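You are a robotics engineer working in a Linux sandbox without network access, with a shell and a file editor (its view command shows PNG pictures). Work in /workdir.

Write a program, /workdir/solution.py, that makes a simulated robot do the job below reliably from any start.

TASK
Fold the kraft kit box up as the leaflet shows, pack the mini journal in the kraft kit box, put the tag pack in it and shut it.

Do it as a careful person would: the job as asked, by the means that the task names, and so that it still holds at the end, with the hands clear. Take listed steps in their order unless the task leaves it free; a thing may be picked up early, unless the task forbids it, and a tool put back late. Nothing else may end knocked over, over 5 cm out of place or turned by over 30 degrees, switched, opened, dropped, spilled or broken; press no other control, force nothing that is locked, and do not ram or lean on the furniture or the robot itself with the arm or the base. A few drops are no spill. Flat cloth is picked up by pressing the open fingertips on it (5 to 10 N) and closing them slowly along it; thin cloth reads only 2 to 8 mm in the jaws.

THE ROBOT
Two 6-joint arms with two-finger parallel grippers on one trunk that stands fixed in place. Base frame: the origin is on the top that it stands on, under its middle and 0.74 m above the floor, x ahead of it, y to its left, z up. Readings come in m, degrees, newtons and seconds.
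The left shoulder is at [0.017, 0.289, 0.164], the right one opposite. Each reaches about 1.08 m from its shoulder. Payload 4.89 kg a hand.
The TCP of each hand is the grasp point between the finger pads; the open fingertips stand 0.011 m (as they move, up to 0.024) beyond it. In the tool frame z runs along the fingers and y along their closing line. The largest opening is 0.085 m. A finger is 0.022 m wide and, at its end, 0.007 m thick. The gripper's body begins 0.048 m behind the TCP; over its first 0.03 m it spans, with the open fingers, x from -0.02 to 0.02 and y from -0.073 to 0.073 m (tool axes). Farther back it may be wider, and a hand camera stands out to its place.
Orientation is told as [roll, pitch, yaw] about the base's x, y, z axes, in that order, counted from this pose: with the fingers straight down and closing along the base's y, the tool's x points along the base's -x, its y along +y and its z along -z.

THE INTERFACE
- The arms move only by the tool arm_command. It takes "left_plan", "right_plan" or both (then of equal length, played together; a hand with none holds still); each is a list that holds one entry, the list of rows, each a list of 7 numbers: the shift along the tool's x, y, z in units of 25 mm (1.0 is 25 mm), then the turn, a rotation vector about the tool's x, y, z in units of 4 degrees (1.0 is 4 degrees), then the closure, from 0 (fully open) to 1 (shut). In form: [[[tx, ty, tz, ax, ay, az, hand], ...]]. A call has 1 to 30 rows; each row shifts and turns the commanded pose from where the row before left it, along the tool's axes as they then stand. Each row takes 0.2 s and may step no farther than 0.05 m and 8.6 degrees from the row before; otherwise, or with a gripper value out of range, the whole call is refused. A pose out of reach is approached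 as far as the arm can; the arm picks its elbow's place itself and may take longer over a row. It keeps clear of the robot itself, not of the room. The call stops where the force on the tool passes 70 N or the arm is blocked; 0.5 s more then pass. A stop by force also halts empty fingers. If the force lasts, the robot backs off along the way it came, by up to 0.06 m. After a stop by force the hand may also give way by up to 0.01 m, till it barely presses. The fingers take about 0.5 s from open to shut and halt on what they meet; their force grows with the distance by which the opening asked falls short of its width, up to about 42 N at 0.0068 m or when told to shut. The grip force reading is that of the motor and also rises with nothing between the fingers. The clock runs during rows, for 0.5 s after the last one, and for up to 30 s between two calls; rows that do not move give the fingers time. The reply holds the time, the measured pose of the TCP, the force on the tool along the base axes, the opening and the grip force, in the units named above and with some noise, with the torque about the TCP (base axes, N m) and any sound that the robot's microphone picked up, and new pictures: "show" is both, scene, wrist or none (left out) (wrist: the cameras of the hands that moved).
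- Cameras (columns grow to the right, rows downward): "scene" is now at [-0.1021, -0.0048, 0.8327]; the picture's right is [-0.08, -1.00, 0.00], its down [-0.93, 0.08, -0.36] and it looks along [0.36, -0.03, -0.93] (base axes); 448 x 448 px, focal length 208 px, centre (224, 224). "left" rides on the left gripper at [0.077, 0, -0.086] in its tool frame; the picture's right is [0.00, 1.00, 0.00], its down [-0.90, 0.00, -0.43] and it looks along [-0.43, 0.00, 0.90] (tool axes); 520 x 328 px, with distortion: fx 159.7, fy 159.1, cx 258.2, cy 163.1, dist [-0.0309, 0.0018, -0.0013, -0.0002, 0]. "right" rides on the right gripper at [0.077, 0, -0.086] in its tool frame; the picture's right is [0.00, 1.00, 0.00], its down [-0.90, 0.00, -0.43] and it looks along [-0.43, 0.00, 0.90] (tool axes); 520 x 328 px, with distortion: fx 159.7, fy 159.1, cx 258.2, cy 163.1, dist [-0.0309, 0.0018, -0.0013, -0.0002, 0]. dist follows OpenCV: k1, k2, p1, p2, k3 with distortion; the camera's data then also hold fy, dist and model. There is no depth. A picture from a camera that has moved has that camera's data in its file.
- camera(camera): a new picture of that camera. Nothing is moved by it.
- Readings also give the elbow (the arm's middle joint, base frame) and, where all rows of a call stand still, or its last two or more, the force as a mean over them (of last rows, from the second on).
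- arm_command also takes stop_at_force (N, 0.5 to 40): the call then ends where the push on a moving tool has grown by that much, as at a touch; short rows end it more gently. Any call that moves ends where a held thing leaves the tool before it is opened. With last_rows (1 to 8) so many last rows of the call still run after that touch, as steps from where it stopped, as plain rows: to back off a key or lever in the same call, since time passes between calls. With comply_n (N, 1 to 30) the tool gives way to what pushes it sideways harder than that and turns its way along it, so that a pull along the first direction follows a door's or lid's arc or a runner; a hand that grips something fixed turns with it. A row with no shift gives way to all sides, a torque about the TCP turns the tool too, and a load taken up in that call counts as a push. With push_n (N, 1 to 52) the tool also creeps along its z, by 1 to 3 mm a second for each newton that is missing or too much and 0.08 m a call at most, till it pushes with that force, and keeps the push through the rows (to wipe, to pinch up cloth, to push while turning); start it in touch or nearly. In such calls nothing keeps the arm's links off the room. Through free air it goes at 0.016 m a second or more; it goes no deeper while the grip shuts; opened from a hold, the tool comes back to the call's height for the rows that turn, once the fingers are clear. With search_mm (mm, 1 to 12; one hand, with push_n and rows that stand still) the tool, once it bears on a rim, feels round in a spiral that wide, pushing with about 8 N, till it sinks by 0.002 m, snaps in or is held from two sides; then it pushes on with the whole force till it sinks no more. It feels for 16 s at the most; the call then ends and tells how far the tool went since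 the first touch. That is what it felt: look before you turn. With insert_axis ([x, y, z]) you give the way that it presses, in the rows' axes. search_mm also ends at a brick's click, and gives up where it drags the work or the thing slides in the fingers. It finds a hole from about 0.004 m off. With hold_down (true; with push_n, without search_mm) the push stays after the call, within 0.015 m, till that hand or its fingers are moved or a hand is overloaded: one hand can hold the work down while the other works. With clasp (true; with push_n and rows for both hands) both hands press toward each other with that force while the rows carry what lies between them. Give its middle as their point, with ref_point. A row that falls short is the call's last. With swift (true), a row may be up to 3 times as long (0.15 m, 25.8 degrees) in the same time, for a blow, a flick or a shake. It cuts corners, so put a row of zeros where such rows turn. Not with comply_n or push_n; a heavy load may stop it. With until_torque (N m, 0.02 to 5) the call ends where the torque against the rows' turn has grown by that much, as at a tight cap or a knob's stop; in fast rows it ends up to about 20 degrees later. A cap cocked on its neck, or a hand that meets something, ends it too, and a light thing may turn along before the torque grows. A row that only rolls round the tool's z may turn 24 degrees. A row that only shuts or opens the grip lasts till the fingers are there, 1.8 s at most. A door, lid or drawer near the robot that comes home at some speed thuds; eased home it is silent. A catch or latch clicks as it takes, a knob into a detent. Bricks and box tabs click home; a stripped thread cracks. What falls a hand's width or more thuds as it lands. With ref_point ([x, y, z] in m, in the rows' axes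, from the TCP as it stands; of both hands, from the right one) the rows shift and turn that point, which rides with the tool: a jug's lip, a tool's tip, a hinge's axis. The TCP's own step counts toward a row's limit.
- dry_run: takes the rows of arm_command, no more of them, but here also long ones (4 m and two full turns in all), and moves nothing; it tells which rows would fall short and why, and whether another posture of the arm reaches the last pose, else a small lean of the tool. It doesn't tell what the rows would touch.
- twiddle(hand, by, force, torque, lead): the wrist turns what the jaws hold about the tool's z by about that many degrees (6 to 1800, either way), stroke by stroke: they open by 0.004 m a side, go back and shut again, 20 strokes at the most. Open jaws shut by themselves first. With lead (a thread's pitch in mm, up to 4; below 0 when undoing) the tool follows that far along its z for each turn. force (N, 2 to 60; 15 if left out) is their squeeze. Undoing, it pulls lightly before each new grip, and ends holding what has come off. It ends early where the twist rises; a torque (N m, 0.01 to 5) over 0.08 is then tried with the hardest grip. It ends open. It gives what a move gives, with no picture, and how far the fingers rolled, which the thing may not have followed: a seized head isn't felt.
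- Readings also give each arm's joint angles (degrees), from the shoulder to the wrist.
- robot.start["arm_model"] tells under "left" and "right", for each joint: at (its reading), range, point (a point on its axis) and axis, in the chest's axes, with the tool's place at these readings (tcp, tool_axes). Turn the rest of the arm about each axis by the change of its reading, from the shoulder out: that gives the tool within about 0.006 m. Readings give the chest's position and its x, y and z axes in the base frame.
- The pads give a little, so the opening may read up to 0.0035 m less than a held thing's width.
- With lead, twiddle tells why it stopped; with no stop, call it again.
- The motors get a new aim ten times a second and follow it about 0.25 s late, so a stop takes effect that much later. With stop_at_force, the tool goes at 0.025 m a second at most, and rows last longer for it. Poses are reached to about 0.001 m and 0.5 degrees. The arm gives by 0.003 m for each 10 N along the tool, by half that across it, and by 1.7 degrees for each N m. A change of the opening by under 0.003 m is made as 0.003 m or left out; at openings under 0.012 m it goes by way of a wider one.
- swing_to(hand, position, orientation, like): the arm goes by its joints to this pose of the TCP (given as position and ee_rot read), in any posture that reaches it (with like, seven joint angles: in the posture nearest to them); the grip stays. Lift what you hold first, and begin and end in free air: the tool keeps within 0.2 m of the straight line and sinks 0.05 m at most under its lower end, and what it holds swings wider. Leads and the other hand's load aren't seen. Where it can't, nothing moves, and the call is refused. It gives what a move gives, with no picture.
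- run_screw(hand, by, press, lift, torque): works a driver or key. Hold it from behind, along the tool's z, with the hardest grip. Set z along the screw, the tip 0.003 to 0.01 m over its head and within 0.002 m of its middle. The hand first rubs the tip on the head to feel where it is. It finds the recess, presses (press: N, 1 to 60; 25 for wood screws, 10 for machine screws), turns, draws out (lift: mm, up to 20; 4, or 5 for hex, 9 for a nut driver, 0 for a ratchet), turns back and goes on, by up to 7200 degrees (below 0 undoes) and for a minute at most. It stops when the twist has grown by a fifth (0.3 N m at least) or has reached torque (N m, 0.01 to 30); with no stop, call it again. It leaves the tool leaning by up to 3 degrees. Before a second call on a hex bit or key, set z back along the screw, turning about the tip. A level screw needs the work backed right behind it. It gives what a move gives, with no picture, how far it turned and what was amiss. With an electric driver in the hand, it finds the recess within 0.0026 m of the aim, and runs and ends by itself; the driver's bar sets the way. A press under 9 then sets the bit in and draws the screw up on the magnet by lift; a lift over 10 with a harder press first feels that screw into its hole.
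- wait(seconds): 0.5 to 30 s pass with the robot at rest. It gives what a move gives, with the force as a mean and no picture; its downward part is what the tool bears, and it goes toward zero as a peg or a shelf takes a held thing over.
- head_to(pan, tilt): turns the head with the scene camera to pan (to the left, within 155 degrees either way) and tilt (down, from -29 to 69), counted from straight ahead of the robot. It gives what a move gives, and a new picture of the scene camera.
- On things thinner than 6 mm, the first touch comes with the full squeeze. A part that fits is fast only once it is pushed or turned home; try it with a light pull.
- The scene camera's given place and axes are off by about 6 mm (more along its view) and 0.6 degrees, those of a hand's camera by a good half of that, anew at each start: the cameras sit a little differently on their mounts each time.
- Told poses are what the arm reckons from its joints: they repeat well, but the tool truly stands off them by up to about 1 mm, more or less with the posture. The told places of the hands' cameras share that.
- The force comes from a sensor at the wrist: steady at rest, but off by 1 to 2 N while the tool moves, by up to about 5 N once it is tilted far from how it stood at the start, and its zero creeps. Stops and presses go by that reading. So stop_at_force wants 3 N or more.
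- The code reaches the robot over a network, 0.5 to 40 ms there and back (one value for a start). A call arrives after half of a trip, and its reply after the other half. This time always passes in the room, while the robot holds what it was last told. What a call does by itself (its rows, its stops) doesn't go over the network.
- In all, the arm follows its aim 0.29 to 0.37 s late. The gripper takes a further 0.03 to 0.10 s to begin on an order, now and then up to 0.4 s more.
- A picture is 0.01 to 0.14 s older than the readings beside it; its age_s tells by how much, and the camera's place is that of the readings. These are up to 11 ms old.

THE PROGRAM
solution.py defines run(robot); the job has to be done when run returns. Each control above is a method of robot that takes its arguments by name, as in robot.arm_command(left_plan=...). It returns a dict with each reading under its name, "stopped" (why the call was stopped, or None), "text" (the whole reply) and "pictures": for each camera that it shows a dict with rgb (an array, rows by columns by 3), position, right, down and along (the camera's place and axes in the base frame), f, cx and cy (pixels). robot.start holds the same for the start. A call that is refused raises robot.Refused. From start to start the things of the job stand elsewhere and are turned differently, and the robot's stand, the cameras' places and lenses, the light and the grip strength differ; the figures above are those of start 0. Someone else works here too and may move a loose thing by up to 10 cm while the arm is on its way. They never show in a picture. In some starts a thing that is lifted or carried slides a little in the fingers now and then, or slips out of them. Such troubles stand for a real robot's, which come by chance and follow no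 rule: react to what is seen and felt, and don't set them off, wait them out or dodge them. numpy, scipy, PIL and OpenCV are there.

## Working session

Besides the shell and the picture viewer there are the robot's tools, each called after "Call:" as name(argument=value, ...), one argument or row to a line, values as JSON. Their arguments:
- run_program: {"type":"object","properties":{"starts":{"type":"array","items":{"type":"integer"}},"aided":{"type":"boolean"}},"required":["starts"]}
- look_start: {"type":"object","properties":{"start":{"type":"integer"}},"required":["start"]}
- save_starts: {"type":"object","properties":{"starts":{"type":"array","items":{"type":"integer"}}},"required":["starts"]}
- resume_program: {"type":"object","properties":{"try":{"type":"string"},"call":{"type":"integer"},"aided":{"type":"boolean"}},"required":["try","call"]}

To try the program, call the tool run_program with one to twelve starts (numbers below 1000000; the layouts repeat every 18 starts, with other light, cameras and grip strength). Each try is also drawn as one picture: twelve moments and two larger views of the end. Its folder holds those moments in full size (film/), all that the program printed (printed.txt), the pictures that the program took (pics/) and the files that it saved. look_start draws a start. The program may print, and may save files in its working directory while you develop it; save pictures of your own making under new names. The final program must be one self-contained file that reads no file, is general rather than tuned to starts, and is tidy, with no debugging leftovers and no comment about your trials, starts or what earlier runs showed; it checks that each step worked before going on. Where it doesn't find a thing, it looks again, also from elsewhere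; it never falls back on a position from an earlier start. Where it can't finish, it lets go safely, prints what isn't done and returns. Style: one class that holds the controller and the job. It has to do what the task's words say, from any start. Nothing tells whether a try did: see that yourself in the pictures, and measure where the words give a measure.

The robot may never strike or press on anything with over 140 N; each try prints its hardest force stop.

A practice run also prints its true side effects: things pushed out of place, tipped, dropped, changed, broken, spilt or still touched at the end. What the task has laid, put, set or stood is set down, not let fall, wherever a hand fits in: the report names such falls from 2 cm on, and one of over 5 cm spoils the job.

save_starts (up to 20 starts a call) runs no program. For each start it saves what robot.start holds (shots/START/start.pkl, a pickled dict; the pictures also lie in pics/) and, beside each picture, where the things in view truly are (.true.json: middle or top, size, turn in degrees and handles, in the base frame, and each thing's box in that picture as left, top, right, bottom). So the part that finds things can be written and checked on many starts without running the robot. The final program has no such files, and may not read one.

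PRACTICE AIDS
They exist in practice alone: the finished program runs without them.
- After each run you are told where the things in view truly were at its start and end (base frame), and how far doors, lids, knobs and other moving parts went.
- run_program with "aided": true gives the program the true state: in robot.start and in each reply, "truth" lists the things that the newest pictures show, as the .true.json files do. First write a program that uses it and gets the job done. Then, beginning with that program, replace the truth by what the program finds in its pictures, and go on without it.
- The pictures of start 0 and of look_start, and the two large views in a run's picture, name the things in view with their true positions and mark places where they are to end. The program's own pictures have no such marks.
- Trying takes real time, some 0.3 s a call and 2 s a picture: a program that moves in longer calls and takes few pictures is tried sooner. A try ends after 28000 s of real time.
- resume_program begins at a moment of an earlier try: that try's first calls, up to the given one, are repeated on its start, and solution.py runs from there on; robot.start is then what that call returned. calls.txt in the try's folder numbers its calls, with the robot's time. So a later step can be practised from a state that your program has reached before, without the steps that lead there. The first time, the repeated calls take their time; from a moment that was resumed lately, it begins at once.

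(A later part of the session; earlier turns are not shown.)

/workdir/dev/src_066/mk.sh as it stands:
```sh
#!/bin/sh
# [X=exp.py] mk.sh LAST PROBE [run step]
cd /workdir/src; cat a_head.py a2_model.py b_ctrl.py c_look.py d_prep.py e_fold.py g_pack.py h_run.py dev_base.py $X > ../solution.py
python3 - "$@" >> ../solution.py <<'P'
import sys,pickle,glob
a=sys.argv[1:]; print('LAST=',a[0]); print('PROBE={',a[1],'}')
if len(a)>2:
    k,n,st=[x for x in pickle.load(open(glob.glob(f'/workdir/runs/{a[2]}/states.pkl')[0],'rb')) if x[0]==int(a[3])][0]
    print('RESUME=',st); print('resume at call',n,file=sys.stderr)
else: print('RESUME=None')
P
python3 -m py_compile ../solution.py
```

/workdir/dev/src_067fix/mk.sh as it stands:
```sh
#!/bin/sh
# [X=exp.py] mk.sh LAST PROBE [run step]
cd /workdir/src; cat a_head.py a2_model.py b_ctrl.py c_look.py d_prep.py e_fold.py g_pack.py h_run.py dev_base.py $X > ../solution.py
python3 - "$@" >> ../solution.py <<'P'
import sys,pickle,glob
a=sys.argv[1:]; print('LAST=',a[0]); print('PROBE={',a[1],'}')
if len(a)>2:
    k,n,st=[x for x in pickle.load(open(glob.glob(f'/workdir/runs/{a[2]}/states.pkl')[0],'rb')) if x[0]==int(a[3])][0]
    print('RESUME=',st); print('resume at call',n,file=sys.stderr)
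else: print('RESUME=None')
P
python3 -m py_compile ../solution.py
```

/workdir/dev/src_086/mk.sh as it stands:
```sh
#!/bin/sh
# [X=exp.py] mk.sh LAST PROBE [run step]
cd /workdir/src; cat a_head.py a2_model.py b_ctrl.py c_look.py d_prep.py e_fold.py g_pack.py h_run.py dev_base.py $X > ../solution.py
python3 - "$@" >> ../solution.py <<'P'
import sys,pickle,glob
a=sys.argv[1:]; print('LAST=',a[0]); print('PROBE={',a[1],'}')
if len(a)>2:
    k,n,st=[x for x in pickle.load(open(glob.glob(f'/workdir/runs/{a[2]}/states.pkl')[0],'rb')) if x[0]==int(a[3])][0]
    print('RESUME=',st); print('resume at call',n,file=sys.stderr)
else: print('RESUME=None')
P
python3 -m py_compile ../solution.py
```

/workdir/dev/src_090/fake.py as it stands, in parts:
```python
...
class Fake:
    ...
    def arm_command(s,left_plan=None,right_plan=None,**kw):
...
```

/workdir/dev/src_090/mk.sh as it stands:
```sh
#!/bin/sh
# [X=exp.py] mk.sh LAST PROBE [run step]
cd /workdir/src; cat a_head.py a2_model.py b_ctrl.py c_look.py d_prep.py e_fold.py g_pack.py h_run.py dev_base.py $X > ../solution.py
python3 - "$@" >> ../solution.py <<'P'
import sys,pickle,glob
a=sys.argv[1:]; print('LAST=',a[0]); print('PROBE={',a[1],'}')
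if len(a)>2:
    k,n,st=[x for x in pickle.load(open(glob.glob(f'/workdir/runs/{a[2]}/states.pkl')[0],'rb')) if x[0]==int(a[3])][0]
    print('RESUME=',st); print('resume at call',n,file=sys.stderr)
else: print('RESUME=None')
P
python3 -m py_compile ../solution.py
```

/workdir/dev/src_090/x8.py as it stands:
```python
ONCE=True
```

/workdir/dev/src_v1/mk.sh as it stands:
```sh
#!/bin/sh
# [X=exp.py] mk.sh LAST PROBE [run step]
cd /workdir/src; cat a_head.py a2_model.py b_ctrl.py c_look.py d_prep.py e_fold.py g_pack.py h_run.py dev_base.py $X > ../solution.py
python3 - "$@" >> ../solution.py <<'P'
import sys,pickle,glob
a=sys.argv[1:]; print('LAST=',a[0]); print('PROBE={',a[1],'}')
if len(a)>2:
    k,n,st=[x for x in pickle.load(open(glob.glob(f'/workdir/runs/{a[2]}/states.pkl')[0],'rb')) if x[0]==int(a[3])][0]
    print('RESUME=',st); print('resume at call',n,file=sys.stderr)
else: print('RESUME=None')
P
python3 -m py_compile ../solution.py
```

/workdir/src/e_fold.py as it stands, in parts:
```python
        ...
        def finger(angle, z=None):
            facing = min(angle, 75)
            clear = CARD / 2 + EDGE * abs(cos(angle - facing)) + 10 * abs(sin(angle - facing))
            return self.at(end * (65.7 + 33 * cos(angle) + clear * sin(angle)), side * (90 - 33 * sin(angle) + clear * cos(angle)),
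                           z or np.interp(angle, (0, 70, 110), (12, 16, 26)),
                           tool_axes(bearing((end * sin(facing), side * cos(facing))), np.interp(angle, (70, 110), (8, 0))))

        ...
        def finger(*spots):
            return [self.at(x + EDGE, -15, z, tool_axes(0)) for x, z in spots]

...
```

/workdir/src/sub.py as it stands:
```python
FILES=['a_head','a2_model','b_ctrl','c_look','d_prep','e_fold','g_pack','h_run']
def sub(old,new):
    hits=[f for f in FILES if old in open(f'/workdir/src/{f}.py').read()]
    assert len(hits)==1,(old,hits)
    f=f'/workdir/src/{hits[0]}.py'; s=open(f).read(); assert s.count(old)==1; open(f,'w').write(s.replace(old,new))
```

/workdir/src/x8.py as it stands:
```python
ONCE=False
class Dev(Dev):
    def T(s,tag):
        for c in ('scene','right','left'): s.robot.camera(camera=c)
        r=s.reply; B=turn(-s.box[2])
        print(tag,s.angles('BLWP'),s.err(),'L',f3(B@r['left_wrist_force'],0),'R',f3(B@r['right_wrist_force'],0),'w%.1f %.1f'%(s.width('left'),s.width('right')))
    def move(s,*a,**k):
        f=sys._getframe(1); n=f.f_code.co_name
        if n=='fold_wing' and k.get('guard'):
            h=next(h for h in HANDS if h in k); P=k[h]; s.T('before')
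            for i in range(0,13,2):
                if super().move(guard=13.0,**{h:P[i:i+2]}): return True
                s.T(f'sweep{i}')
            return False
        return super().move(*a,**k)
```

Call:
resume_program(
  try="090_start386",
  call=286,
  aided=true,
)

```text
start 386: the program ran to its end; ended at 735 s after 114 calls; force stops 0; side effects: none; picture: runs/093_start386/film.png
truly, at the start (base frame, m): kraft kit box middle [0.197, 0.049, 0.002], turned 83.0 degrees; mini journal middle [0.11, -0.199, 0.009], turned 78.0 degrees; kraft kit box inside top [0.195, 0.049, 0.003], turned 83.0 degrees; tag pack middle [0.175, 0.305, 0.008], turned -179.0 degrees; pink t-shirt middle [0.162, 0.725, 0.023], its own corners (two of the hem, then the upper outer ends) [[0.107, 0.773, 0.035], [0.258, 0.775, 0.002], [0.176, 0.629, 0.001], [0.088, 0.756, 0.027]], the middle of its top edge [0.096, 0.77, 0.002], 25% lying open; kraft kit box inner wall middle [0.33, 0.032, 0.002], turned to 0.0 degrees (shut 90.0, open 0.0); kraft kit box wall top middle [0.308, 0.035, 0.002], turned to -0.0 degrees (shut 90.0, open 0.0); kraft kit box front wall middle [0.285, 0.038, 0.002], turned to -0.0 degrees (shut 90.0, open 0.0); kraft kit box left front ear middle [0.272, -0.068, 0.002], turned to 0.0 degrees (shut 90.0, open 0.0); kraft kit box right front ear middle [0.3, 0.142, 0.002], turned to 0.0 degrees (shut 90.0, open 0.0)
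truly, at the end (base frame, m): kraft kit box middle [0.309, -0.069, 0.002], turned 59.0 degrees; mini journal middle [0.307, -0.275, 0.009], turned 32.0 degrees; kraft kit box inside top [0.307, -0.068, 0.003], turned 59.0 degrees; tag pack middle [0.306, 0.272, 0.008], turned -167.0 degrees; kraft kit box left side middle [0.264, -0.143, 0.021], turned to 89.5 degrees (shut 90.0, open 0.0); kraft kit box right side middle [0.354, 0.005, 0.021], turned to 89.5 degrees (shut 90.0, open 0.0); kraft kit box left lid wing middle [0.148, -0.065, 0.082], turned to 98.6 degrees (shut 90.0, open 0.0); kraft kit box right lid wing middle [0.231, 0.072, 0.082], turned to 97.2 degrees (shut 90.0, open 0.0); kraft kit box left back ear middle [0.218, -0.089, 0.021], turned to 86.6 degrees (shut 90.0, open 0.0); kraft kit box right back ear middle [0.285, 0.021, 0.021], turned to 87.1 degrees (shut 90.0, open 0.0); kraft kit box wall top middle [0.365, -0.103, 0.04], turned to 91.9 degrees (shut 90.0, open 0.0); kraft kit box inner wall middle [0.362, -0.101, 0.021], turned to 87.1 degrees (shut 90.0, open 0.0); kraft kit box front wall middle [0.368, -0.105, 0.021], turned to 89.2 degrees (shut 90.0, open 0.0); kraft kit box lid middle [0.183, 0.007, 0.069], turned to -0.4 degrees (shut 90.0, open 0.0); kraft kit box back wall middle [0.237, -0.026, 0.015], turned to 41.4 degrees (shut 90.0, open 0.0); kraft kit box lid flap middle [0.132, 0.038, 0.121], turned to 0.6 degrees (shut 90.0, open 0.0)
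truly, parts that move: kraft kit box inner wall turns from 90 (shut) to 0 (open) degrees: 0 at the start, 0 to 87.5 on the way, 87.1 at the end; kraft kit box wall top turns from 90 (shut) to 0 (open) degrees: -0 at the start, -0 to 94 on the way, 91.9 at the end; kraft kit box front wall turns from 90 (shut) to 0 (open) degrees: -0 at the start, -0 to 90.7 on the way, 89.2 at the end; kraft kit box left front ear turns from 90 (shut) to 0 (open) degrees: 0 at the start, 0 to 90.1 on the way, 89.5 at the end; kraft kit box right front ear turns from 90 (shut) to 0 (open) degrees: 0 at the start, 0 to 0 on the way, 0 at the end; kraft kit box left side turns from 90 (shut) to 0 (open) degrees: 89.4 at the start, 89.4 to 89.5 on the way, 89.5 at the end; kraft kit box right side turns from 90 (shut) to 0 (open) degrees: 89.4 at the start, 89.4 to 89.5 on the way, 89.5 at the end; kraft kit box left back ear turns from 90 (shut) to 0 (open) degrees: 86.6 at the start, 86.6 to 89.3 on the way, 86.6 at the end
before B83 L6 W+1 W--0 P-0 err[-5.0 0.3 0.1] L [1 -0 2] R [2 -0 0] w3.0 0.0
sweep0 B82 L6 W+1 W-5 P1 err[-7.5 -1.3 -1.1] L [3 -0 2] R [-1 -0 0] w3.3 0.0
sweep2 B81 L7 W+1 W-20 P2 err[-11.1 -7.0 -3.2] L [5 4 1] R [-3 -5 0] w4.1 0.0
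sweep4 B81 L8 W+1 W-60 P2 err[-9.4 -5.9 -1.4] L [2 5 2] R [0 -5 1] w3.3 0.0
sweep6 B81 L8 W+1 W-93 P2 err[-8.2 -4.0 -0.7] L [1 4 1] R [0 -4 0] w3.3 0.0
sweep8 B81 L8 W+1 W-124 P1 err[-7.9 -2.7 -0.7] L [0 4 2] R [1 -4 0] w3.0 0.0
sweep10 B81 L8 W+1 W-153 P1 err[-6.7 -0.8 0.1] L [-1 3 2] R [3 -3 -1] w3.3 0.0
sweep12 B81 L8 W+1 W-167 P1 err[-5.8 -0.2 0.6] L [-2 1 2] R [4 -2 -1] w3.3 0.0
before B83 L6 W+1 W-99 P-0 err[-5.1 1.5 -0.6] L [-0 -1 -0] R [-0 1 1] w0.0 3.0
sweep0 B82 L6 W+6 W-99 P1 err[-7.5 3.5 0.7] L [-3 -1 -0] R [2 1 1] w0.0 3.3
sweep2 B82 L6 W+22 W-99 P2 err[-9.2 8.3 2.8] L [-4 4 1] R [4 -4 1] w0.0 4.1
sweep4 B80 L9 W+59 W-99 P2 err[-10.4 6.4 1.5] L [-2 5 2] R [2 -5 2] w0.0 3.3
sweep6 B79 L10 W+91 W-99 P2 err[-9.9 5.6 0.7] L [2 3 1] R [-1 -4 1] w0.0 3.3
sweep8 B80 L10 W+121 W-99 P1 err[-7.5 3.5 -0.1] L [2 4 -2] R [-1 -3 2] w0.0 3.3
sweep10 B81 L9 W+150 W-99 P1 err[-5.6 2.3 -0.6] L [4 2 -1] R [-2 -2 2] w0.0 3.3
sweep12 B81 L8 W+164 W-99 P1 err[-5.1 1.5 -0.6] L [4 1 -2] R [-3 -1 3] w0.0 3.3
```

```bash
cd /workdir; cat > solution.py <<'E'
def run(robot):
    r=robot.arm_command(left_plan=[[[0,0,0,0,0,0,1]]*6],right_plan=[[[0,0,0,0,0,0,1]]*6])
    print('G',r['left_grasp_force'],r['right_grasp_force'])
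E
```

```text
(no output)
```

Call:
run_program(
  starts=[361,386,378,394,395,396,397,398,399,400,401,402],
  aided=true,
)

```text
start 361: the program ran to its end; ended at 3 s after 1 calls; force stops 0; side effects: none; picture: runs/094_start361/film.png
truly, at the start (base frame, m): kraft kit box middle [0.205, -0.09, 0.002], turned 79.0 degrees; mini journal middle [0.207, -0.297, 0.009], turned 15.0 degrees; kraft kit box inside top [0.203, -0.089, 0.003], turned 79.0 degrees; tag pack middle [0.263, 0.183, 0.008], turned 38.0 degrees; kraft kit box right front ear middle [0.313, -0.002, 0.002], turned to 0.0 degrees (shut 90.0, open 0.0); kraft kit box inner wall middle [0.337, -0.115, 0.002], turned to 0.0 degrees (shut 90.0, open 0.0); kraft kit box wall top middle [0.315, -0.11, 0.002], turned to -0.0 degrees (shut 90.0, open 0.0)
truly, at the end (base frame, m): kraft kit box middle [0.205, -0.09, 0.002], turned 79.0 degrees; mini journal middle [0.207, -0.297, 0.009], turned 15.0 degrees; kraft kit box inside top [0.203, -0.089, 0.003], turned 79.0 degrees; tag pack middle [0.263, 0.183, 0.008], turned 38.0 degrees; kraft kit box right front ear middle [0.313, -0.002, 0.002], turned to 0.0 degrees (shut 90.0, open 0.0); kraft kit box inner wall middle [0.337, -0.115, 0.002], turned to 0.0 degrees (shut 90.0, open 0.0); kraft kit box wall top middle [0.315, -0.11, 0.002], turned to -0.0 degrees (shut 90.0, open 0.0)
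truly, parts that move: kraft kit box right front ear turns from 90 (shut) to 0 (open) degrees: 0 at the start, 0 to 0 on the way, 0 at the end; kraft kit box inner wall turns from 90 (shut) to 0 (open) degrees: 0 at the start, 0 to 0 on the way, 0 at the end; kraft kit box wall top turns from 90 (shut) to 0 (open) degrees: -0 at the start, -0 to -0 on the way, -0 at the end
G 18.6 18.7

start 386: the program ran to its end; ended at 2 s after 1 calls; force stops 0; side effects: none; picture: runs/094_start386/film.png
truly, at the start (base frame, m): kraft kit box middle [0.197, 0.049, 0.002], turned 83.0 degrees; mini journal middle [0.11, -0.199, 0.009], turned 78.0 degrees; kraft kit box inside top [0.195, 0.049, 0.003], turned 83.0 degrees; tag pack middle [0.175, 0.305, 0.008], turned -179.0 degrees; pink t-shirt middle [0.162, 0.725, 0.023], its own corners (two of the hem, then the upper outer ends) [[0.107, 0.773, 0.035], [0.258, 0.775, 0.002], [0.176, 0.629, 0.001], [0.088, 0.756, 0.027]], the middle of its top edge [0.096, 0.77, 0.002], 25% lying open; kraft kit box inner wall middle [0.33, 0.032, 0.002], turned to 0.0 degrees (shut 90.0, open 0.0); kraft kit box wall top middle [0.308, 0.035, 0.002], turned to -0.0 degrees (shut 90.0, open 0.0); kraft kit box front wall middle [0.285, 0.038, 0.002], turned to -0.0 degrees (shut 90.0, open 0.0); kraft kit box left front ear middle [0.272, -0.068, 0.002], turned to 0.0 degrees (shut 90.0, open 0.0); kraft kit box right front ear middle [0.3, 0.142, 0.002], turned to 0.0 degrees (shut 90.0, open 0.0)
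truly, at the end (base frame, m): kraft kit box middle [0.197, 0.049, 0.002], turned 83.0 degrees; mini journal middle [0.11, -0.199, 0.009], turned 78.0 degrees; kraft kit box inside top [0.195, 0.049, 0.003], turned 83.0 degrees; tag pack middle [0.175, 0.305, 0.008], turned -179.0 degrees; pink t-shirt middle [0.162, 0.725, 0.023], its own corners (two of the hem, then the upper outer ends) [[0.107, 0.773, 0.035], [0.258, 0.775, 0.002], [0.176, 0.629, 0.001], [0.088, 0.756, 0.027]], the middle of its top edge [0.096, 0.77, 0.002], 25% lying open; kraft kit box inner wall middle [0.33, 0.032, 0.002], turned to 0.0 degrees (shut 90.0, open 0.0); kraft kit box wall top middle [0.308, 0.035, 0.002], turned to -0.0 degrees (shut 90.0, open 0.0); kraft kit box front wall middle [0.285, 0.038, 0.002], turned to -0.0 degrees (shut 90.0, open 0.0); kraft kit box left front ear middle [0.272, -0.068, 0.002], turned to 0.0 degrees (shut 90.0, open 0.0); kraft kit box right front ear middle [0.3, 0.142, 0.002], turned to 0.0 degrees (shut 90.0, open 0.0)
truly, parts that move: kraft kit box inner wall turns from 90 (shut) to 0 (open) degrees: 0 at the start, 0 to 0 on the way, 0 at the end; kraft kit box wall top turns from 90 (shut) to 0 (open) degrees: -0 at the start, -0 to -0 on the way, -0 at the end; kraft kit box front wall turns from 90 (shut) to 0 (open) degrees: -0 at the start, -0 to -0 on the way, -0 at the end; kraft kit box left front ear turns from 90 (shut) to 0 (open) degrees: 0 at the start, 0 to 0 on the way, 0 at the end; kraft kit box right front ear turns from 90 (shut) to 0 (open) degrees: 0 at the start, 0 to 0 on the way, 0 at the end
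G 15.7 16.3

start 378: the program ran to its end; ended at 2 s after 1 calls; force stops 0; side effects: none; picture: runs/094_start378/film.png
truly, at the start (base frame, m): kraft kit box middle [0.159, -0.016, 0.002], turned 103.0 degrees; mini journal middle [0.123, -0.281, 0.009], turned -177.0 degrees; kraft kit box inside top [0.157, -0.016, 0.003], turned 103.0 degrees; tag pack middle [0.158, 0.194, 0.008], turned 100.0 degrees
truly, at the end (base frame, m): kraft kit box middle [0.159, -0.016, 0.002], turned 103.0 degrees; mini journal middle [0.123, -0.281, 0.009], turned -177.0 degrees; kraft kit box inside top [0.157, -0.016, 0.003], turned 103.0 degrees; tag pack middle [0.158, 0.194, 0.008], turned 100.0 degrees
G 35.5 35.3

start 394: the program ran to its end; ended at 3 s after 1 calls; force stops 0; side effects: none; picture: runs/094_start394/film.png
truly, at the start (base frame, m): kraft kit box middle [0.21, 0.071, 0.002], turned 84.0 degrees; mini journal middle [0.17, -0.284, 0.009], turned 128.0 degrees; kraft kit box inside top [0.209, 0.071, 0.003], turned 84.0 degrees; tag pack middle [0.189, 0.254, 0.008], turned 79.0 degrees; kraft kit box left front ear middle [0.289, -0.043, 0.002], turned to 0.0 degrees (shut 90.0, open 0.0); kraft kit box inner wall middle [0.344, 0.057, 0.002], turned to 0.0 degrees (shut 90.0, open 0.0); kraft kit box wall top middle [0.321, 0.06, 0.002], turned to -0.0 degrees (shut 90.0, open 0.0); kraft kit box front wall middle [0.299, 0.062, 0.002], turned to -0.0 degrees (shut 90.0, open 0.0)
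truly, at the end (base frame, m): kraft kit box middle [0.21, 0.071, 0.002], turned 84.0 degrees; mini journal middle [0.17, -0.284, 0.009], turned 128.0 degrees; kraft kit box inside top [0.209, 0.071, 0.003], turned 84.0 degrees; tag pack middle [0.189, 0.254, 0.008], turned 79.0 degrees; kraft kit box left front ear middle [0.289, -0.043, 0.002], turned to 0.0 degrees (shut 90.0, open 0.0); kraft kit box inner wall middle [0.344, 0.057, 0.002], turned to 0.0 degrees (shut 90.0, open 0.0); kraft kit box wall top middle [0.321, 0.06, 0.002], turned to -0.0 degrees (shut 90.0, open 0.0); kraft kit box front wall middle [0.299, 0.062, 0.002], turned to -0.0 degrees (shut 90.0, open 0.0)
truly, parts that move: kraft kit box left front ear turns from 90 (shut) to 0 (open) degrees: 0 at the start, 0 to 0 on the way, 0 at the end; kraft kit box inner wall turns from 90 (shut) to 0 (open) degrees: 0 at the start, 0 to 0 on the way, 0 at the end; kraft kit box wall top turns from 90 (shut) to 0 (open) degrees: -0 at the start, -0 to -0 on the way, -0 at the end; kraft kit box front wall turns from 90 (shut) to 0 (open) degrees: -0 at the start, -0 to -0 on the way, -0 at the end
G 34.7 35.4

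start 395: the program ran to its end; ended at 2 s after 1 calls; force stops 0; side effects: none; picture: runs/094_start395/film.png
truly, at the start (base frame, m): kraft kit box middle [0.216, 0.104, 0.002], turned 97.0 degrees; mini journal middle [0.204, -0.131, 0.009], turned -179.0 degrees; kraft kit box inside top [0.215, 0.104, 0.003], turned 97.0 degrees; tag pack middle [0.238, 0.294, 0.008], turned -111.0 degrees; kraft kit box right front ear middle [0.294, 0.22, 0.002], turned to 0.0 degrees (shut 90.0, open 0.0); kraft kit box inner wall middle [0.35, 0.119, 0.002], turned to 0.0 degrees (shut 90.0, open 0.0); kraft kit box left front ear middle [0.318, 0.009, 0.002], turned to 0.0 degrees (shut 90.0, open 0.0); kraft kit box wall top middle [0.327, 0.117, 0.002], turned to -0.0 degrees (shut 90.0, open 0.0); kraft kit box right side middle [0.204, 0.21, 0.002], turned to 0.0 degrees (shut 90.0, open 0.0); kraft kit box front wall middle [0.305, 0.114, 0.002], turned to -0.0 degrees (shut 90.0, open 0.0)
truly, at the end (base frame, m): kraft kit box middle [0.216, 0.104, 0.002], turned 97.0 degrees; mini journal middle [0.204, -0.131, 0.009], turned -179.0 degrees; kraft kit box inside top [0.215, 0.104, 0.003], turned 97.0 degrees; tag pack middle [0.238, 0.294, 0.008], turned -111.0 degrees; kraft kit box right front ear middle [0.294, 0.22, 0.002], turned to 0.0 degrees (shut 90.0, open 0.0); kraft kit box inner wall middle [0.35, 0.119, 0.002], turned to 0.0 degrees (shut 90.0, open 0.0); kraft kit box left front ear middle [0.318, 0.009, 0.002], turned to 0.0 degrees (shut 90.0, open 0.0); kraft kit box wall top middle [0.327, 0.117, 0.002], turned to -0.0 degrees (shut 90.0, open 0.0); kraft kit box right side middle [0.204, 0.21, 0.002],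 turned to 0.0 degrees (shut 90.0, open 0.0); kraft kit box front wall middle [0.305, 0.114, 0.002], turned to -0.0 degrees (shut 90.0, open 0.0); kraft kit box left side middle [0.229, -0.001, 0.002], turned to 0.0 degrees (shut 90.0, open 0.0)
truly, parts that move: kraft kit box right front ear turns from 90 (shut) to 0 (open) degrees: 0 at the start, 0 to 0 on the way, 0 at the end; kraft kit box inner wall turns from 90 (shut) to 0 (open) degrees: 0 at the start, 0 to 0 on the way, 0 at the end; kraft kit box left front ear turns from 90 (shut) to 0 (open) degrees: 0 at the start, 0 to 0 on the way, 0 at the end; kraft kit box wall top turns from 90 (shut) to 0 (open) degrees: -0 at the start, -0 to -0 on the way, -0 at the end; kraft kit box right side turns from 90 (shut) to 0 (open) degrees: 0 at the start, 0 to 0 on the way, 0 at the end; kraft kit box front wall turns from 90 (shut) to 0 (open) degrees: -0 at the start, -0 to -0 on the way, -0 at the end; kraft kit box left side turns from 90 (shut) to 0 (open) degrees: 0 at the start, 0 to 0 on the way, 0 at the end
G 15.1 16.0

start 396: the program ran to its end; ended at 2 s after 1 calls; force stops 0; side effects: none; picture: runs/094_start396/film.png
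truly, at the start (base frame, m): kraft kit box middle [0.159, -0.016, 0.002], turned 103.0 degrees; mini journal middle [0.123, -0.281, 0.009], turned -177.0 degrees; kraft kit box inside top [0.157, -0.016, 0.003], turned 103.0 degrees; tag pack middle [0.158, 0.194, 0.008], turned 100.0 degrees
truly, at the end (base frame, m): kraft kit box middle [0.159, -0.016, 0.002], turned 103.0 degrees; mini journal middle [0.123, -0.281, 0.009], turned -177.0 degrees; kraft kit box inside top [0.157, -0.016, 0.003], turned 103.0 degrees; tag pack middle [0.158, 0.194, 0.008], turned 100.0 degrees
G 26.3 28.4

start 397: the program ran to its end; ended at 2 s after 1 calls; force stops 0; side effects: none; picture: runs/094_start397/film.png
truly, at the start (base frame, m): kraft kit box middle [0.205, -0.09, 0.002], turned 79.0 degrees; mini journal middle [0.207, -0.297, 0.009], turned 15.0 degrees; kraft kit box inside top [0.203, -0.089, 0.003], turned 79.0 degrees; tag pack middle [0.263, 0.183, 0.008], turned 38.0 degrees; kraft kit box right front ear middle [0.313, -0.002, 0.002], turned to 0.0 degrees (shut 90.0, open 0.0); kraft kit box inner wall middle [0.337, -0.115, 0.002], turned to 0.0 degrees (shut 90.0, open 0.0); kraft kit box wall top middle [0.315, -0.11, 0.002], turned to -0.0 degrees (shut 90.0, open 0.0); kraft kit box front wall middle [0.292, -0.106, 0.002], turned to -0.0 degrees (shut 90.0, open 0.0)
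truly, at the end (base frame, m): kraft kit box middle [0.205, -0.09, 0.002], turned 79.0 degrees; mini journal middle [0.207, -0.297, 0.009], turned 15.0 degrees; kraft kit box inside top [0.203, -0.089, 0.003], turned 79.0 degrees; tag pack middle [0.263, 0.183, 0.008], turned 38.0 degrees; kraft kit box right front ear middle [0.313, -0.002, 0.002], turned to 0.0 degrees (shut 90.0, open 0.0); kraft kit box inner wall middle [0.337, -0.115, 0.002], turned to 0.0 degrees (shut 90.0, open 0.0); kraft kit box wall top middle [0.315, -0.11, 0.002], turned to -0.0 degrees (shut 90.0, open 0.0); kraft kit box front wall middle [0.292, -0.106, 0.002], turned to -0.0 degrees (shut 90.0, open 0.0)
truly, parts that move: kraft kit box right front ear turns from 90 (shut) to 0 (open) degrees: 0 at the start, 0 to 0 on the way, 0 at the end; kraft kit box inner wall turns from 90 (shut) to 0 (open) degrees: 0 at the start, 0 to 0 on the way, 0 at the end; kraft kit box wall top turns from 90 (shut) to 0 (open) degrees: -0 at the start, -0 to -0 on the way, -0 at the end; kraft kit box front wall turns from 90 (shut) to 0 (open) degrees: -0 at the start, -0 to -0 on the way, -0 at the end
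G 34.0 33.6

start 398: the program ran to its end; ended at 2 s after 1 calls; force stops 0; side effects: none; picture: runs/094_start398/film.png
truly, at the start (base frame, m): kraft kit box middle [0.195, 0.011, 0.002], turned 102.0 degrees; mini journal middle [0.194, -0.279, 0.009], turned 28.0 degrees; kraft kit box inside top [0.194, 0.011, 0.003], turned 102.0 degrees; tag pack middle [0.209, 0.187, 0.008], turned -54.0 degrees; kraft kit box inner wall middle [0.326, 0.04, 0.002], turned to 0.0 degrees (shut 90.0, open 0.0); kraft kit box wall top middle [0.305, 0.035, 0.002], turned to -0.0 degrees (shut 90.0, open 0.0); kraft kit box front wall middle [0.282, 0.03, 0.002], turned to -0.0 degrees (shut 90.0, open 0.0); kraft kit box right front ear middle [0.261, 0.134, 0.002], turned to 0.0 degrees (shut 90.0, open 0.0); kraft kit box left front ear middle [0.306, -0.073, 0.002], turned to 0.0 degrees (shut 90.0, open 0.0); kraft kit box left side middle [0.218, -0.093, 0.002], turned to 0.0 degrees (shut 90.0, open 0.0); kraft kit box right side middle [0.173, 0.115, 0.002], turned to 0.0 degrees (shut 90.0, open 0.0)
truly, at the end (base frame, m): kraft kit box middle [0.195, 0.011, 0.002], turned 102.0 degrees; mini journal middle [0.194, -0.279, 0.009], turned 28.0 degrees; kraft kit box inside top [0.194, 0.011, 0.003], turned 102.0 degrees; tag pack middle [0.209, 0.187, 0.008], turned -54.0 degrees; kraft kit box inner wall middle [0.326, 0.04, 0.002], turned to 0.0 degrees (shut 90.0, open 0.0); kraft kit box wall top middle [0.305, 0.035, 0.002], turned to -0.0 degrees (shut 90.0, open 0.0); kraft kit box front wall middle [0.282, 0.03, 0.002], turned to -0.0 degrees (shut 90.0, open 0.0); kraft kit box right front ear middle [0.261, 0.134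, 0.002], turned to 0.0 degrees (shut 90.0, open 0.0); kraft kit box left front ear middle [0.306, -0.073, 0.002], turned to 0.0 degrees (shut 90.0, open 0.0); kraft kit box left side middle [0.218, -0.093, 0.002], turned to 0.0 degrees (shut 90.0, open 0.0); kraft kit box right side middle [0.173, 0.115, 0.002], turned to 0.0 degrees (shut 90.0, open 0.0)
truly, parts that move: kraft kit box inner wall turns from 90 (shut) to 0 (open) degrees: 0 at the start, 0 to 0 on the way, 0 at the end; kraft kit box wall top turns from 90 (shut) to 0 (open) degrees: -0 at the start, -0 to -0 on the way, -0 at the end; kraft kit box front wall turns from 90 (shut) to 0 (open) degrees: -0 at the start, -0 to -0 on the way, -0 at the end; kraft kit box right front ear turns from 90 (shut) to 0 (open) degrees: 0 at the start, 0 to 0 on the way, 0 at the end; kraft kit box left front ear turns from 90 (shut) to 0 (open) degrees: 0 at the start, 0 to 0 on the way, 0 at the end; kraft kit box left side turns from 90 (shut) to 0 (open) degrees: 0 at the start, 0 to 0 on the way, 0 at the end; kraft kit box right side turns from 90 (shut) to 0 (open) degrees: 0 at the start, 0 to 0 on the way, 0 at the end
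G 29.6 29.8

start 399: the program ran to its end; ended at 2 s after 1 calls; force stops 0; side effects: none; picture: runs/094_start399/film.png
truly, at the start (base frame, m): kraft kit box middle [0.17, 0.016, 0.002], turned 104.0 degrees; mini journal middle [0.142, -0.239, 0.009], turned 120.0 degrees; kraft kit box inside top [0.168, 0.015, 0.003], turned 104.0 degrees; tag pack middle [0.228, 0.21, 0.008], turned -49.0 degrees; kraft kit box inner wall middle [0.3, 0.048, 0.002], turned to 0.0 degrees (shut 90.0, open 0.0); kraft kit box right front ear middle [0.231, 0.14, 0.002], turned to 0.0 degrees (shut 90.0, open 0.0); kraft kit box wall top middle [0.278, 0.043, 0.002], turned to -0.0 degrees (shut 90.0, open 0.0); kraft kit box left front ear middle [0.282, -0.065, 0.002], turned to 0.0 degrees (shut 90.0, open 0.0); kraft kit box front wall middle [0.256, 0.037, 0.002], turned to -0.0 degrees (shut 90.0, open 0.0)
truly, at the end (base frame, m): kraft kit box middle [0.17, 0.016, 0.002], turned 104.0 degrees; mini journal middle [0.142, -0.239, 0.009], turned 120.0 degrees; kraft kit box inside top [0.168, 0.015, 0.003], turned 104.0 degrees; tag pack middle [0.228, 0.21, 0.008], turned -49.0 degrees; kraft kit box inner wall middle [0.3, 0.048, 0.002], turned to 0.0 degrees (shut 90.0, open 0.0); kraft kit box right front ear middle [0.231, 0.14, 0.002], turned to 0.0 degrees (shut 90.0, open 0.0); kraft kit box wall top middle [0.278, 0.043, 0.002], turned to -0.0 degrees (shut 90.0, open 0.0); kraft kit box left front ear middle [0.282, -0.065, 0.002], turned to 0.0 degrees (shut 90.0, open 0.0); kraft kit box front wall middle [0.256, 0.037, 0.002], turned to -0.0 degrees (shut 90.0, open 0.0)
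truly, parts that move: kraft kit box inner wall turns from 90 (shut) to 0 (open) degrees: 0 at the start, 0 to 0 on the way, 0 at the end; kraft kit box right front ear turns from 90 (shut) to 0 (open) degrees: 0 at the start, 0 to 0 on the way, 0 at the end; kraft kit box wall top turns from 90 (shut) to 0 (open) degrees: -0 at the start, -0 to -0 on the way, -0 at the end; kraft kit box left front ear turns from 90 (shut) to 0 (open) degrees: 0 at the start, 0 to 0 on the way, 0 at the end; kraft kit box front wall turns from 90 (shut) to 0 (open) degrees: -0 at the start, -0 to -0 on the way, -0 at the end
G 28.6 29.1

start 400: the program ran to its end; ended at 3 s after 1 calls; force stops 0; side effects: none; picture: runs/094_start400/film.png
truly, at the start (base frame, m): kraft kit box middle [0.199, -0.034, 0.002], turned 126.0 degrees; mini journal middle [0.116, -0.285, 0.009], turned -95.0 degrees; kraft kit box inside top [0.198, -0.035, 0.003], turned 126.0 degrees; tag pack middle [0.19, 0.202, 0.008], turned 126.0 degrees; kraft kit box inner wall middle [0.307, 0.045, 0.002], turned to 0.0 degrees (shut 90.0, open 0.0); kraft kit box left front ear middle [0.334, -0.066, 0.002], turned to -0.0 degrees (shut 90.0, open 0.0); kraft kit box wall top middle [0.289, 0.032, 0.002], turned to 0.0 degrees (shut 90.0, open 0.0)
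truly, at the end (base frame, m): kraft kit box middle [0.199, -0.034, 0.002], turned 126.0 degrees; mini journal middle [0.116, -0.285, 0.009], turned -95.0 degrees; kraft kit box inside top [0.198, -0.035, 0.003], turned 126.0 degrees; tag pack middle [0.19, 0.202, 0.008], turned 126.0 degrees; kraft kit box inner wall middle [0.307, 0.045, 0.002], turned to 0.0 degrees (shut 90.0, open 0.0); kraft kit box left front ear middle [0.334, -0.066, 0.002], turned to -0.0 degrees (shut 90.0, open 0.0); kraft kit box wall top middle [0.289, 0.032, 0.002], turned to 0.0 degrees (shut 90.0, open 0.0)
truly, parts that move: kraft kit box inner wall turns from 90 (shut) to 0 (open) degrees: 0 at the start, 0 to 0 on the way, 0 at the end; kraft kit box left front ear turns from 90 (shut) to 0 (open) degrees: -0 at the start, -0 to -0 on the way, -0 at the end; kraft kit box wall top turns from 90 (shut) to 0 (open) degrees: 0 at the start, 0 to 0 on the way, 0 at the end
G 22.2 21.5

start 401: the program ran to its end; ended at 2 s after 1 calls; force stops 0; side effects: none; picture: runs/094_start401/film.png
truly, at the start (base frame, m): kraft kit box middle [0.182, -0.083, 0.002], turned 81.0 degrees; mini journal middle [0.188, -0.261, 0.009], turned -142.0 degrees; kraft kit box inside top [0.18, -0.083, 0.003], turned 81.0 degrees; tag pack middle [0.16, 0.242, 0.008], turned -107.0 degrees; kraft kit box right front ear middle [0.288, 0.007, 0.002], turned to 0.0 degrees (shut 90.0, open 0.0); kraft kit box left front ear middle [0.254, -0.202, 0.002], turned to 0.0 degrees (shut 90.0, open 0.0)
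truly, at the end (base frame, m): kraft kit box middle [0.182, -0.083, 0.002], turned 81.0 degrees; mini journal middle [0.188, -0.261, 0.009], turned -142.0 degrees; kraft kit box inside top [0.18, -0.083, 0.003], turned 81.0 degrees; tag pack middle [0.16, 0.242, 0.008], turned -107.0 degrees; kraft kit box right front ear middle [0.288, 0.007, 0.002], turned to 0.0 degrees (shut 90.0, open 0.0); kraft kit box left front ear middle [0.254, -0.202, 0.002], turned to 0.0 degrees (shut 90.0, open 0.0)
truly, parts that move: kraft kit box right front ear turns from 90 (shut) to 0 (open) degrees: 0 at the start, 0 to 0 on the way, 0 at the end; kraft kit box left front ear turns from 90 (shut) to 0 (open) degrees: 0 at the start, 0 to 0 on the way, 0 at the end
G 30.0 32.4

start 402: the program ran to its end; ended at 2 s after 1 calls; force stops 0; side effects: none; picture: runs/094_start402/film.png
truly, at the start (base frame, m): kraft kit box middle [0.154, 0.056, 0.002], turned 87.0 degrees; mini journal middle [0.196, -0.229, 0.009], turned -4.0 degrees; kraft kit box inside top [0.153, 0.056, 0.003], turned 87.0 degrees; tag pack middle [0.223, 0.228, 0.008], turned 120.0 degrees; kraft kit box left front ear middle [0.239, -0.054, 0.002], turned to 0.0 degrees (shut 90.0, open 0.0); kraft kit box inner wall middle [0.288, 0.05, 0.002], turned to 0.0 degrees (shut 90.0, open 0.0); kraft kit box wall top middle [0.266, 0.051, 0.002], turned to -0.0 degrees (shut 90.0, open 0.0); kraft kit box front wall middle [0.243, 0.052, 0.002], turned to -0.0 degrees (shut 90.0, open 0.0)
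truly, at the end (base frame, m): kraft kit box middle [0.154, 0.056, 0.002], turned 87.0 degrees; mini journal middle [0.196, -0.229, 0.009], turned -4.0 degrees; kraft kit box inside top [0.153, 0.056, 0.003], turned 87.0 degrees; tag pack middle [0.223, 0.228, 0.008], turned 120.0 degrees; kraft kit box left front ear middle [0.239, -0.054, 0.002], turned to 0.0 degrees (shut 90.0, open 0.0); kraft kit box inner wall middle [0.288, 0.05, 0.002], turned to 0.0 degrees (shut 90.0, open 0.0); kraft kit box wall top middle [0.266, 0.051, 0.002], turned to -0.0 degrees (shut 90.0, open 0.0); kraft kit box front wall middle [0.243, 0.052, 0.002], turned to -0.0 degrees (shut 90.0, open 0.0)
truly, parts that move: kraft kit box left front ear turns from 90 (shut) to 0 (open) degrees: 0 at the start, 0 to 0 on the way, 0 at the end; kraft kit box inner wall turns from 90 (shut) to 0 (open) degrees: 0 at the start, 0 to 0 on the way, 0 at the end; kraft kit box wall top turns from 90 (shut) to 0 (open) degrees: -0 at the start, -0 to -0 on the way, -0 at the end; kraft kit box front wall turns from 90 (shut) to 0 (open) degrees: -0 at the start, -0 to -0 on the way, -0 at the end
G 23.4 24.5
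```

```bash
cd /workdir/src; python3 - <<'E'
from sub import sub
sub('''            if self.move(guard=13.0, **{hand: [finger(angle) for angle in np.linspace(0, 172, 13)]}):
''','''            sweep = [finger(angle, gap) for angle, gap in np.linspace((0, -5), (172, 0), 13)]  # the lid gives at first
            if self.move(guard=13.0, **{hand: sweep}):
''')
E
X=x8.py sh mk.sh 11 "" 090_start386 11
```

```text
resume at call 286
```

Call:
resume_program(
  try="090_start386",
  call=286,
  aided=true,
)

```text
start 386: the program ran to its end; ended at 660 s after 57 calls; force stops 0; side effects: none; picture: runs/095_start386/film.png
truly, at the start (base frame, m): kraft kit box middle [0.197, 0.049, 0.002], turned 83.0 degrees; mini journal middle [0.11, -0.199, 0.009], turned 78.0 degrees; kraft kit box inside top [0.195, 0.049, 0.003], turned 83.0 degrees; tag pack middle [0.175, 0.305, 0.008], turned -179.0 degrees; pink t-shirt middle [0.162, 0.725, 0.023], its own corners (two of the hem, then the upper outer ends) [[0.107, 0.773, 0.035], [0.258, 0.775, 0.002], [0.176, 0.629, 0.001], [0.088, 0.756, 0.027]], the middle of its top edge [0.096, 0.77, 0.002], 25% lying open; kraft kit box inner wall middle [0.33, 0.032, 0.002], turned to 0.0 degrees (shut 90.0, open 0.0); kraft kit box wall top middle [0.308, 0.035, 0.002], turned to -0.0 degrees (shut 90.0, open 0.0); kraft kit box front wall middle [0.285, 0.038, 0.002], turned to -0.0 degrees (shut 90.0, open 0.0); kraft kit box left front ear middle [0.272, -0.068, 0.002], turned to 0.0 degrees (shut 90.0, open 0.0); kraft kit box right front ear middle [0.3, 0.142, 0.002], turned to 0.0 degrees (shut 90.0, open 0.0)
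truly, at the end (base frame, m): kraft kit box middle [0.31, -0.068, 0.002], turned 58.0 degrees; mini journal middle [0.307, -0.275, 0.009], turned 32.0 degrees; kraft kit box inside top [0.308, -0.067, 0.003], turned 58.0 degrees; tag pack middle [0.306, 0.272, 0.008], turned -167.0 degrees; kraft kit box left side middle [0.264, -0.142, 0.021], turned to 89.5 degrees (shut 90.0, open 0.0); kraft kit box right side middle [0.355, 0.006, 0.021], turned to 89.5 degrees (shut 90.0, open 0.0); kraft kit box left lid wing middle [0.151, -0.065, 0.084], turned to 97.4 degrees (shut 90.0, open 0.0); kraft kit box right back ear middle [0.287, 0.022, 0.021], turned to 87.1 degrees (shut 90.0, open 0.0); kraft kit box left back ear middle [0.219, -0.088, 0.021], turned to 86.7 degrees (shut 90.0, open 0.0); kraft kit box right lid wing middle [0.236, 0.09, 0.074], turned to 1.4 degrees (shut 90.0, open 0.0); kraft kit box wall top middle [0.366, -0.103, 0.04], turned to 94.0 degrees (shut 90.0, open 0.0); kraft kit box inner wall middle [0.363, -0.101, 0.021], turned to 84.9 degrees (shut 90.0, open 0.0); kraft kit box front wall middle [0.369, -0.105, 0.021], turned to 89.2 degrees (shut 90.0, open 0.0); kraft kit box lid middle [0.187, 0.007, 0.072], turned to 0.1 degrees (shut 90.0, open 0.0); kraft kit box back wall middle [0.239, -0.025, 0.015], turned to 42.8 degrees (shut 90.0, open 0.0); kraft kit box lid flap middle [0.137, 0.038, 0.126], turned to 0.5 degrees (shut 90.0, open 0.0)
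truly, parts that move: kraft kit box inner wall turns from 90 (shut) to 0 (open) degrees: 0 at the start, 0 to 87.6 on the way, 84.9 at the end; kraft kit box wall top turns from 90 (shut) to 0 (open) degrees: -0 at the start, -0 to 94 on the way, 94 at the end; kraft kit box front wall turns from 90 (shut) to 0 (open) degrees: -0 at the start, -0 to 89.6 on the way, 89.2 at the end; kraft kit box left front ear turns from 90 (shut) to 0 (open) degrees: 0 at the start, 0 to 89.5 on the way, 89.5 at the end; kraft kit box right front ear turns from 90 (shut) to 0 (open) degrees: 0 at the start, 0 to 0 on the way, 0 at the end; kraft kit box left side turns from 90 (shut) to 0 (open) degrees: 89.4 at the start, 89.4 to 89.5 on the way, 89.5 at the end; kraft kit box right side turns from 90 (shut) to 0 (open) degrees: 89.4 at the start, 89.4 to 89.5 on the way, 89.5 at the end; kraft kit box left back ear turns from 90 (shut) to 0 (open) degrees: 86.6 at the start, 86.6 to 89.3 on the way, 86.7 at the end
before B83 L6 W+1 W--0 P-0 err[-5.0 0.3 0.1] L [1 -0 2] R [2 -0 0] w3.3 0.0
sweep0 B81 L6 W+1 W-9 P2 err[-8.7 -3.2 -1.9] L [4 0 1] R [-3 -1 1] w3.7 0.0
sweep2 B81 L7 W+1 W-26 P2 err[-10.0 -8.7 -4.0] L [4 5 1] R [-3 -5 1] w4.4 0.0
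sweep4 B81 L8 W+1 W-65 P2 err[-8.9 -6.8 -1.9] L [3 4 0] R [-1 -5 2] w3.7 0.0
sweep6 B81 L8 W+1 W-97 P2 err[-8.5 -5.4 -1.4] L [2 4 0] R [0 -4 1] w3.3 0.0
sweep8 B81 L8 W+1 W-126 P2 err[-7.3 -3.5 -0.7] L [-0 4 3] R [2 -4 -0] w3.0 0.0
sweep10 B81 L8 W+1 W-153 P1 err[-5.3 -1.1 0.4] L [-1 3 2] R [3 -3 -1] w3.3 0.0
sweep12 B81 L8 W+1 W-165 P1 err[-5.3 -1.1 0.6] L [-2 2 2] R [4 -2 -0] w3.3 0.0
```

```bash
cd /workdir/src; python3 - <<'E'
from sub import sub
sub('''            sweep = [finger(angle, gap) for angle, gap in np.linspace((0, -5), (172, 0), 13)]  # the lid gives at first
            if self.move(guard=13.0, **{hand: sweep}):
''','''            if self.move(guard=13.0, **{hand: [finger(angle) for angle in np.linspace(0, 172, 13)]}):
''')
E
sh mk.sh 18 ""
```

```text
(no output)
```

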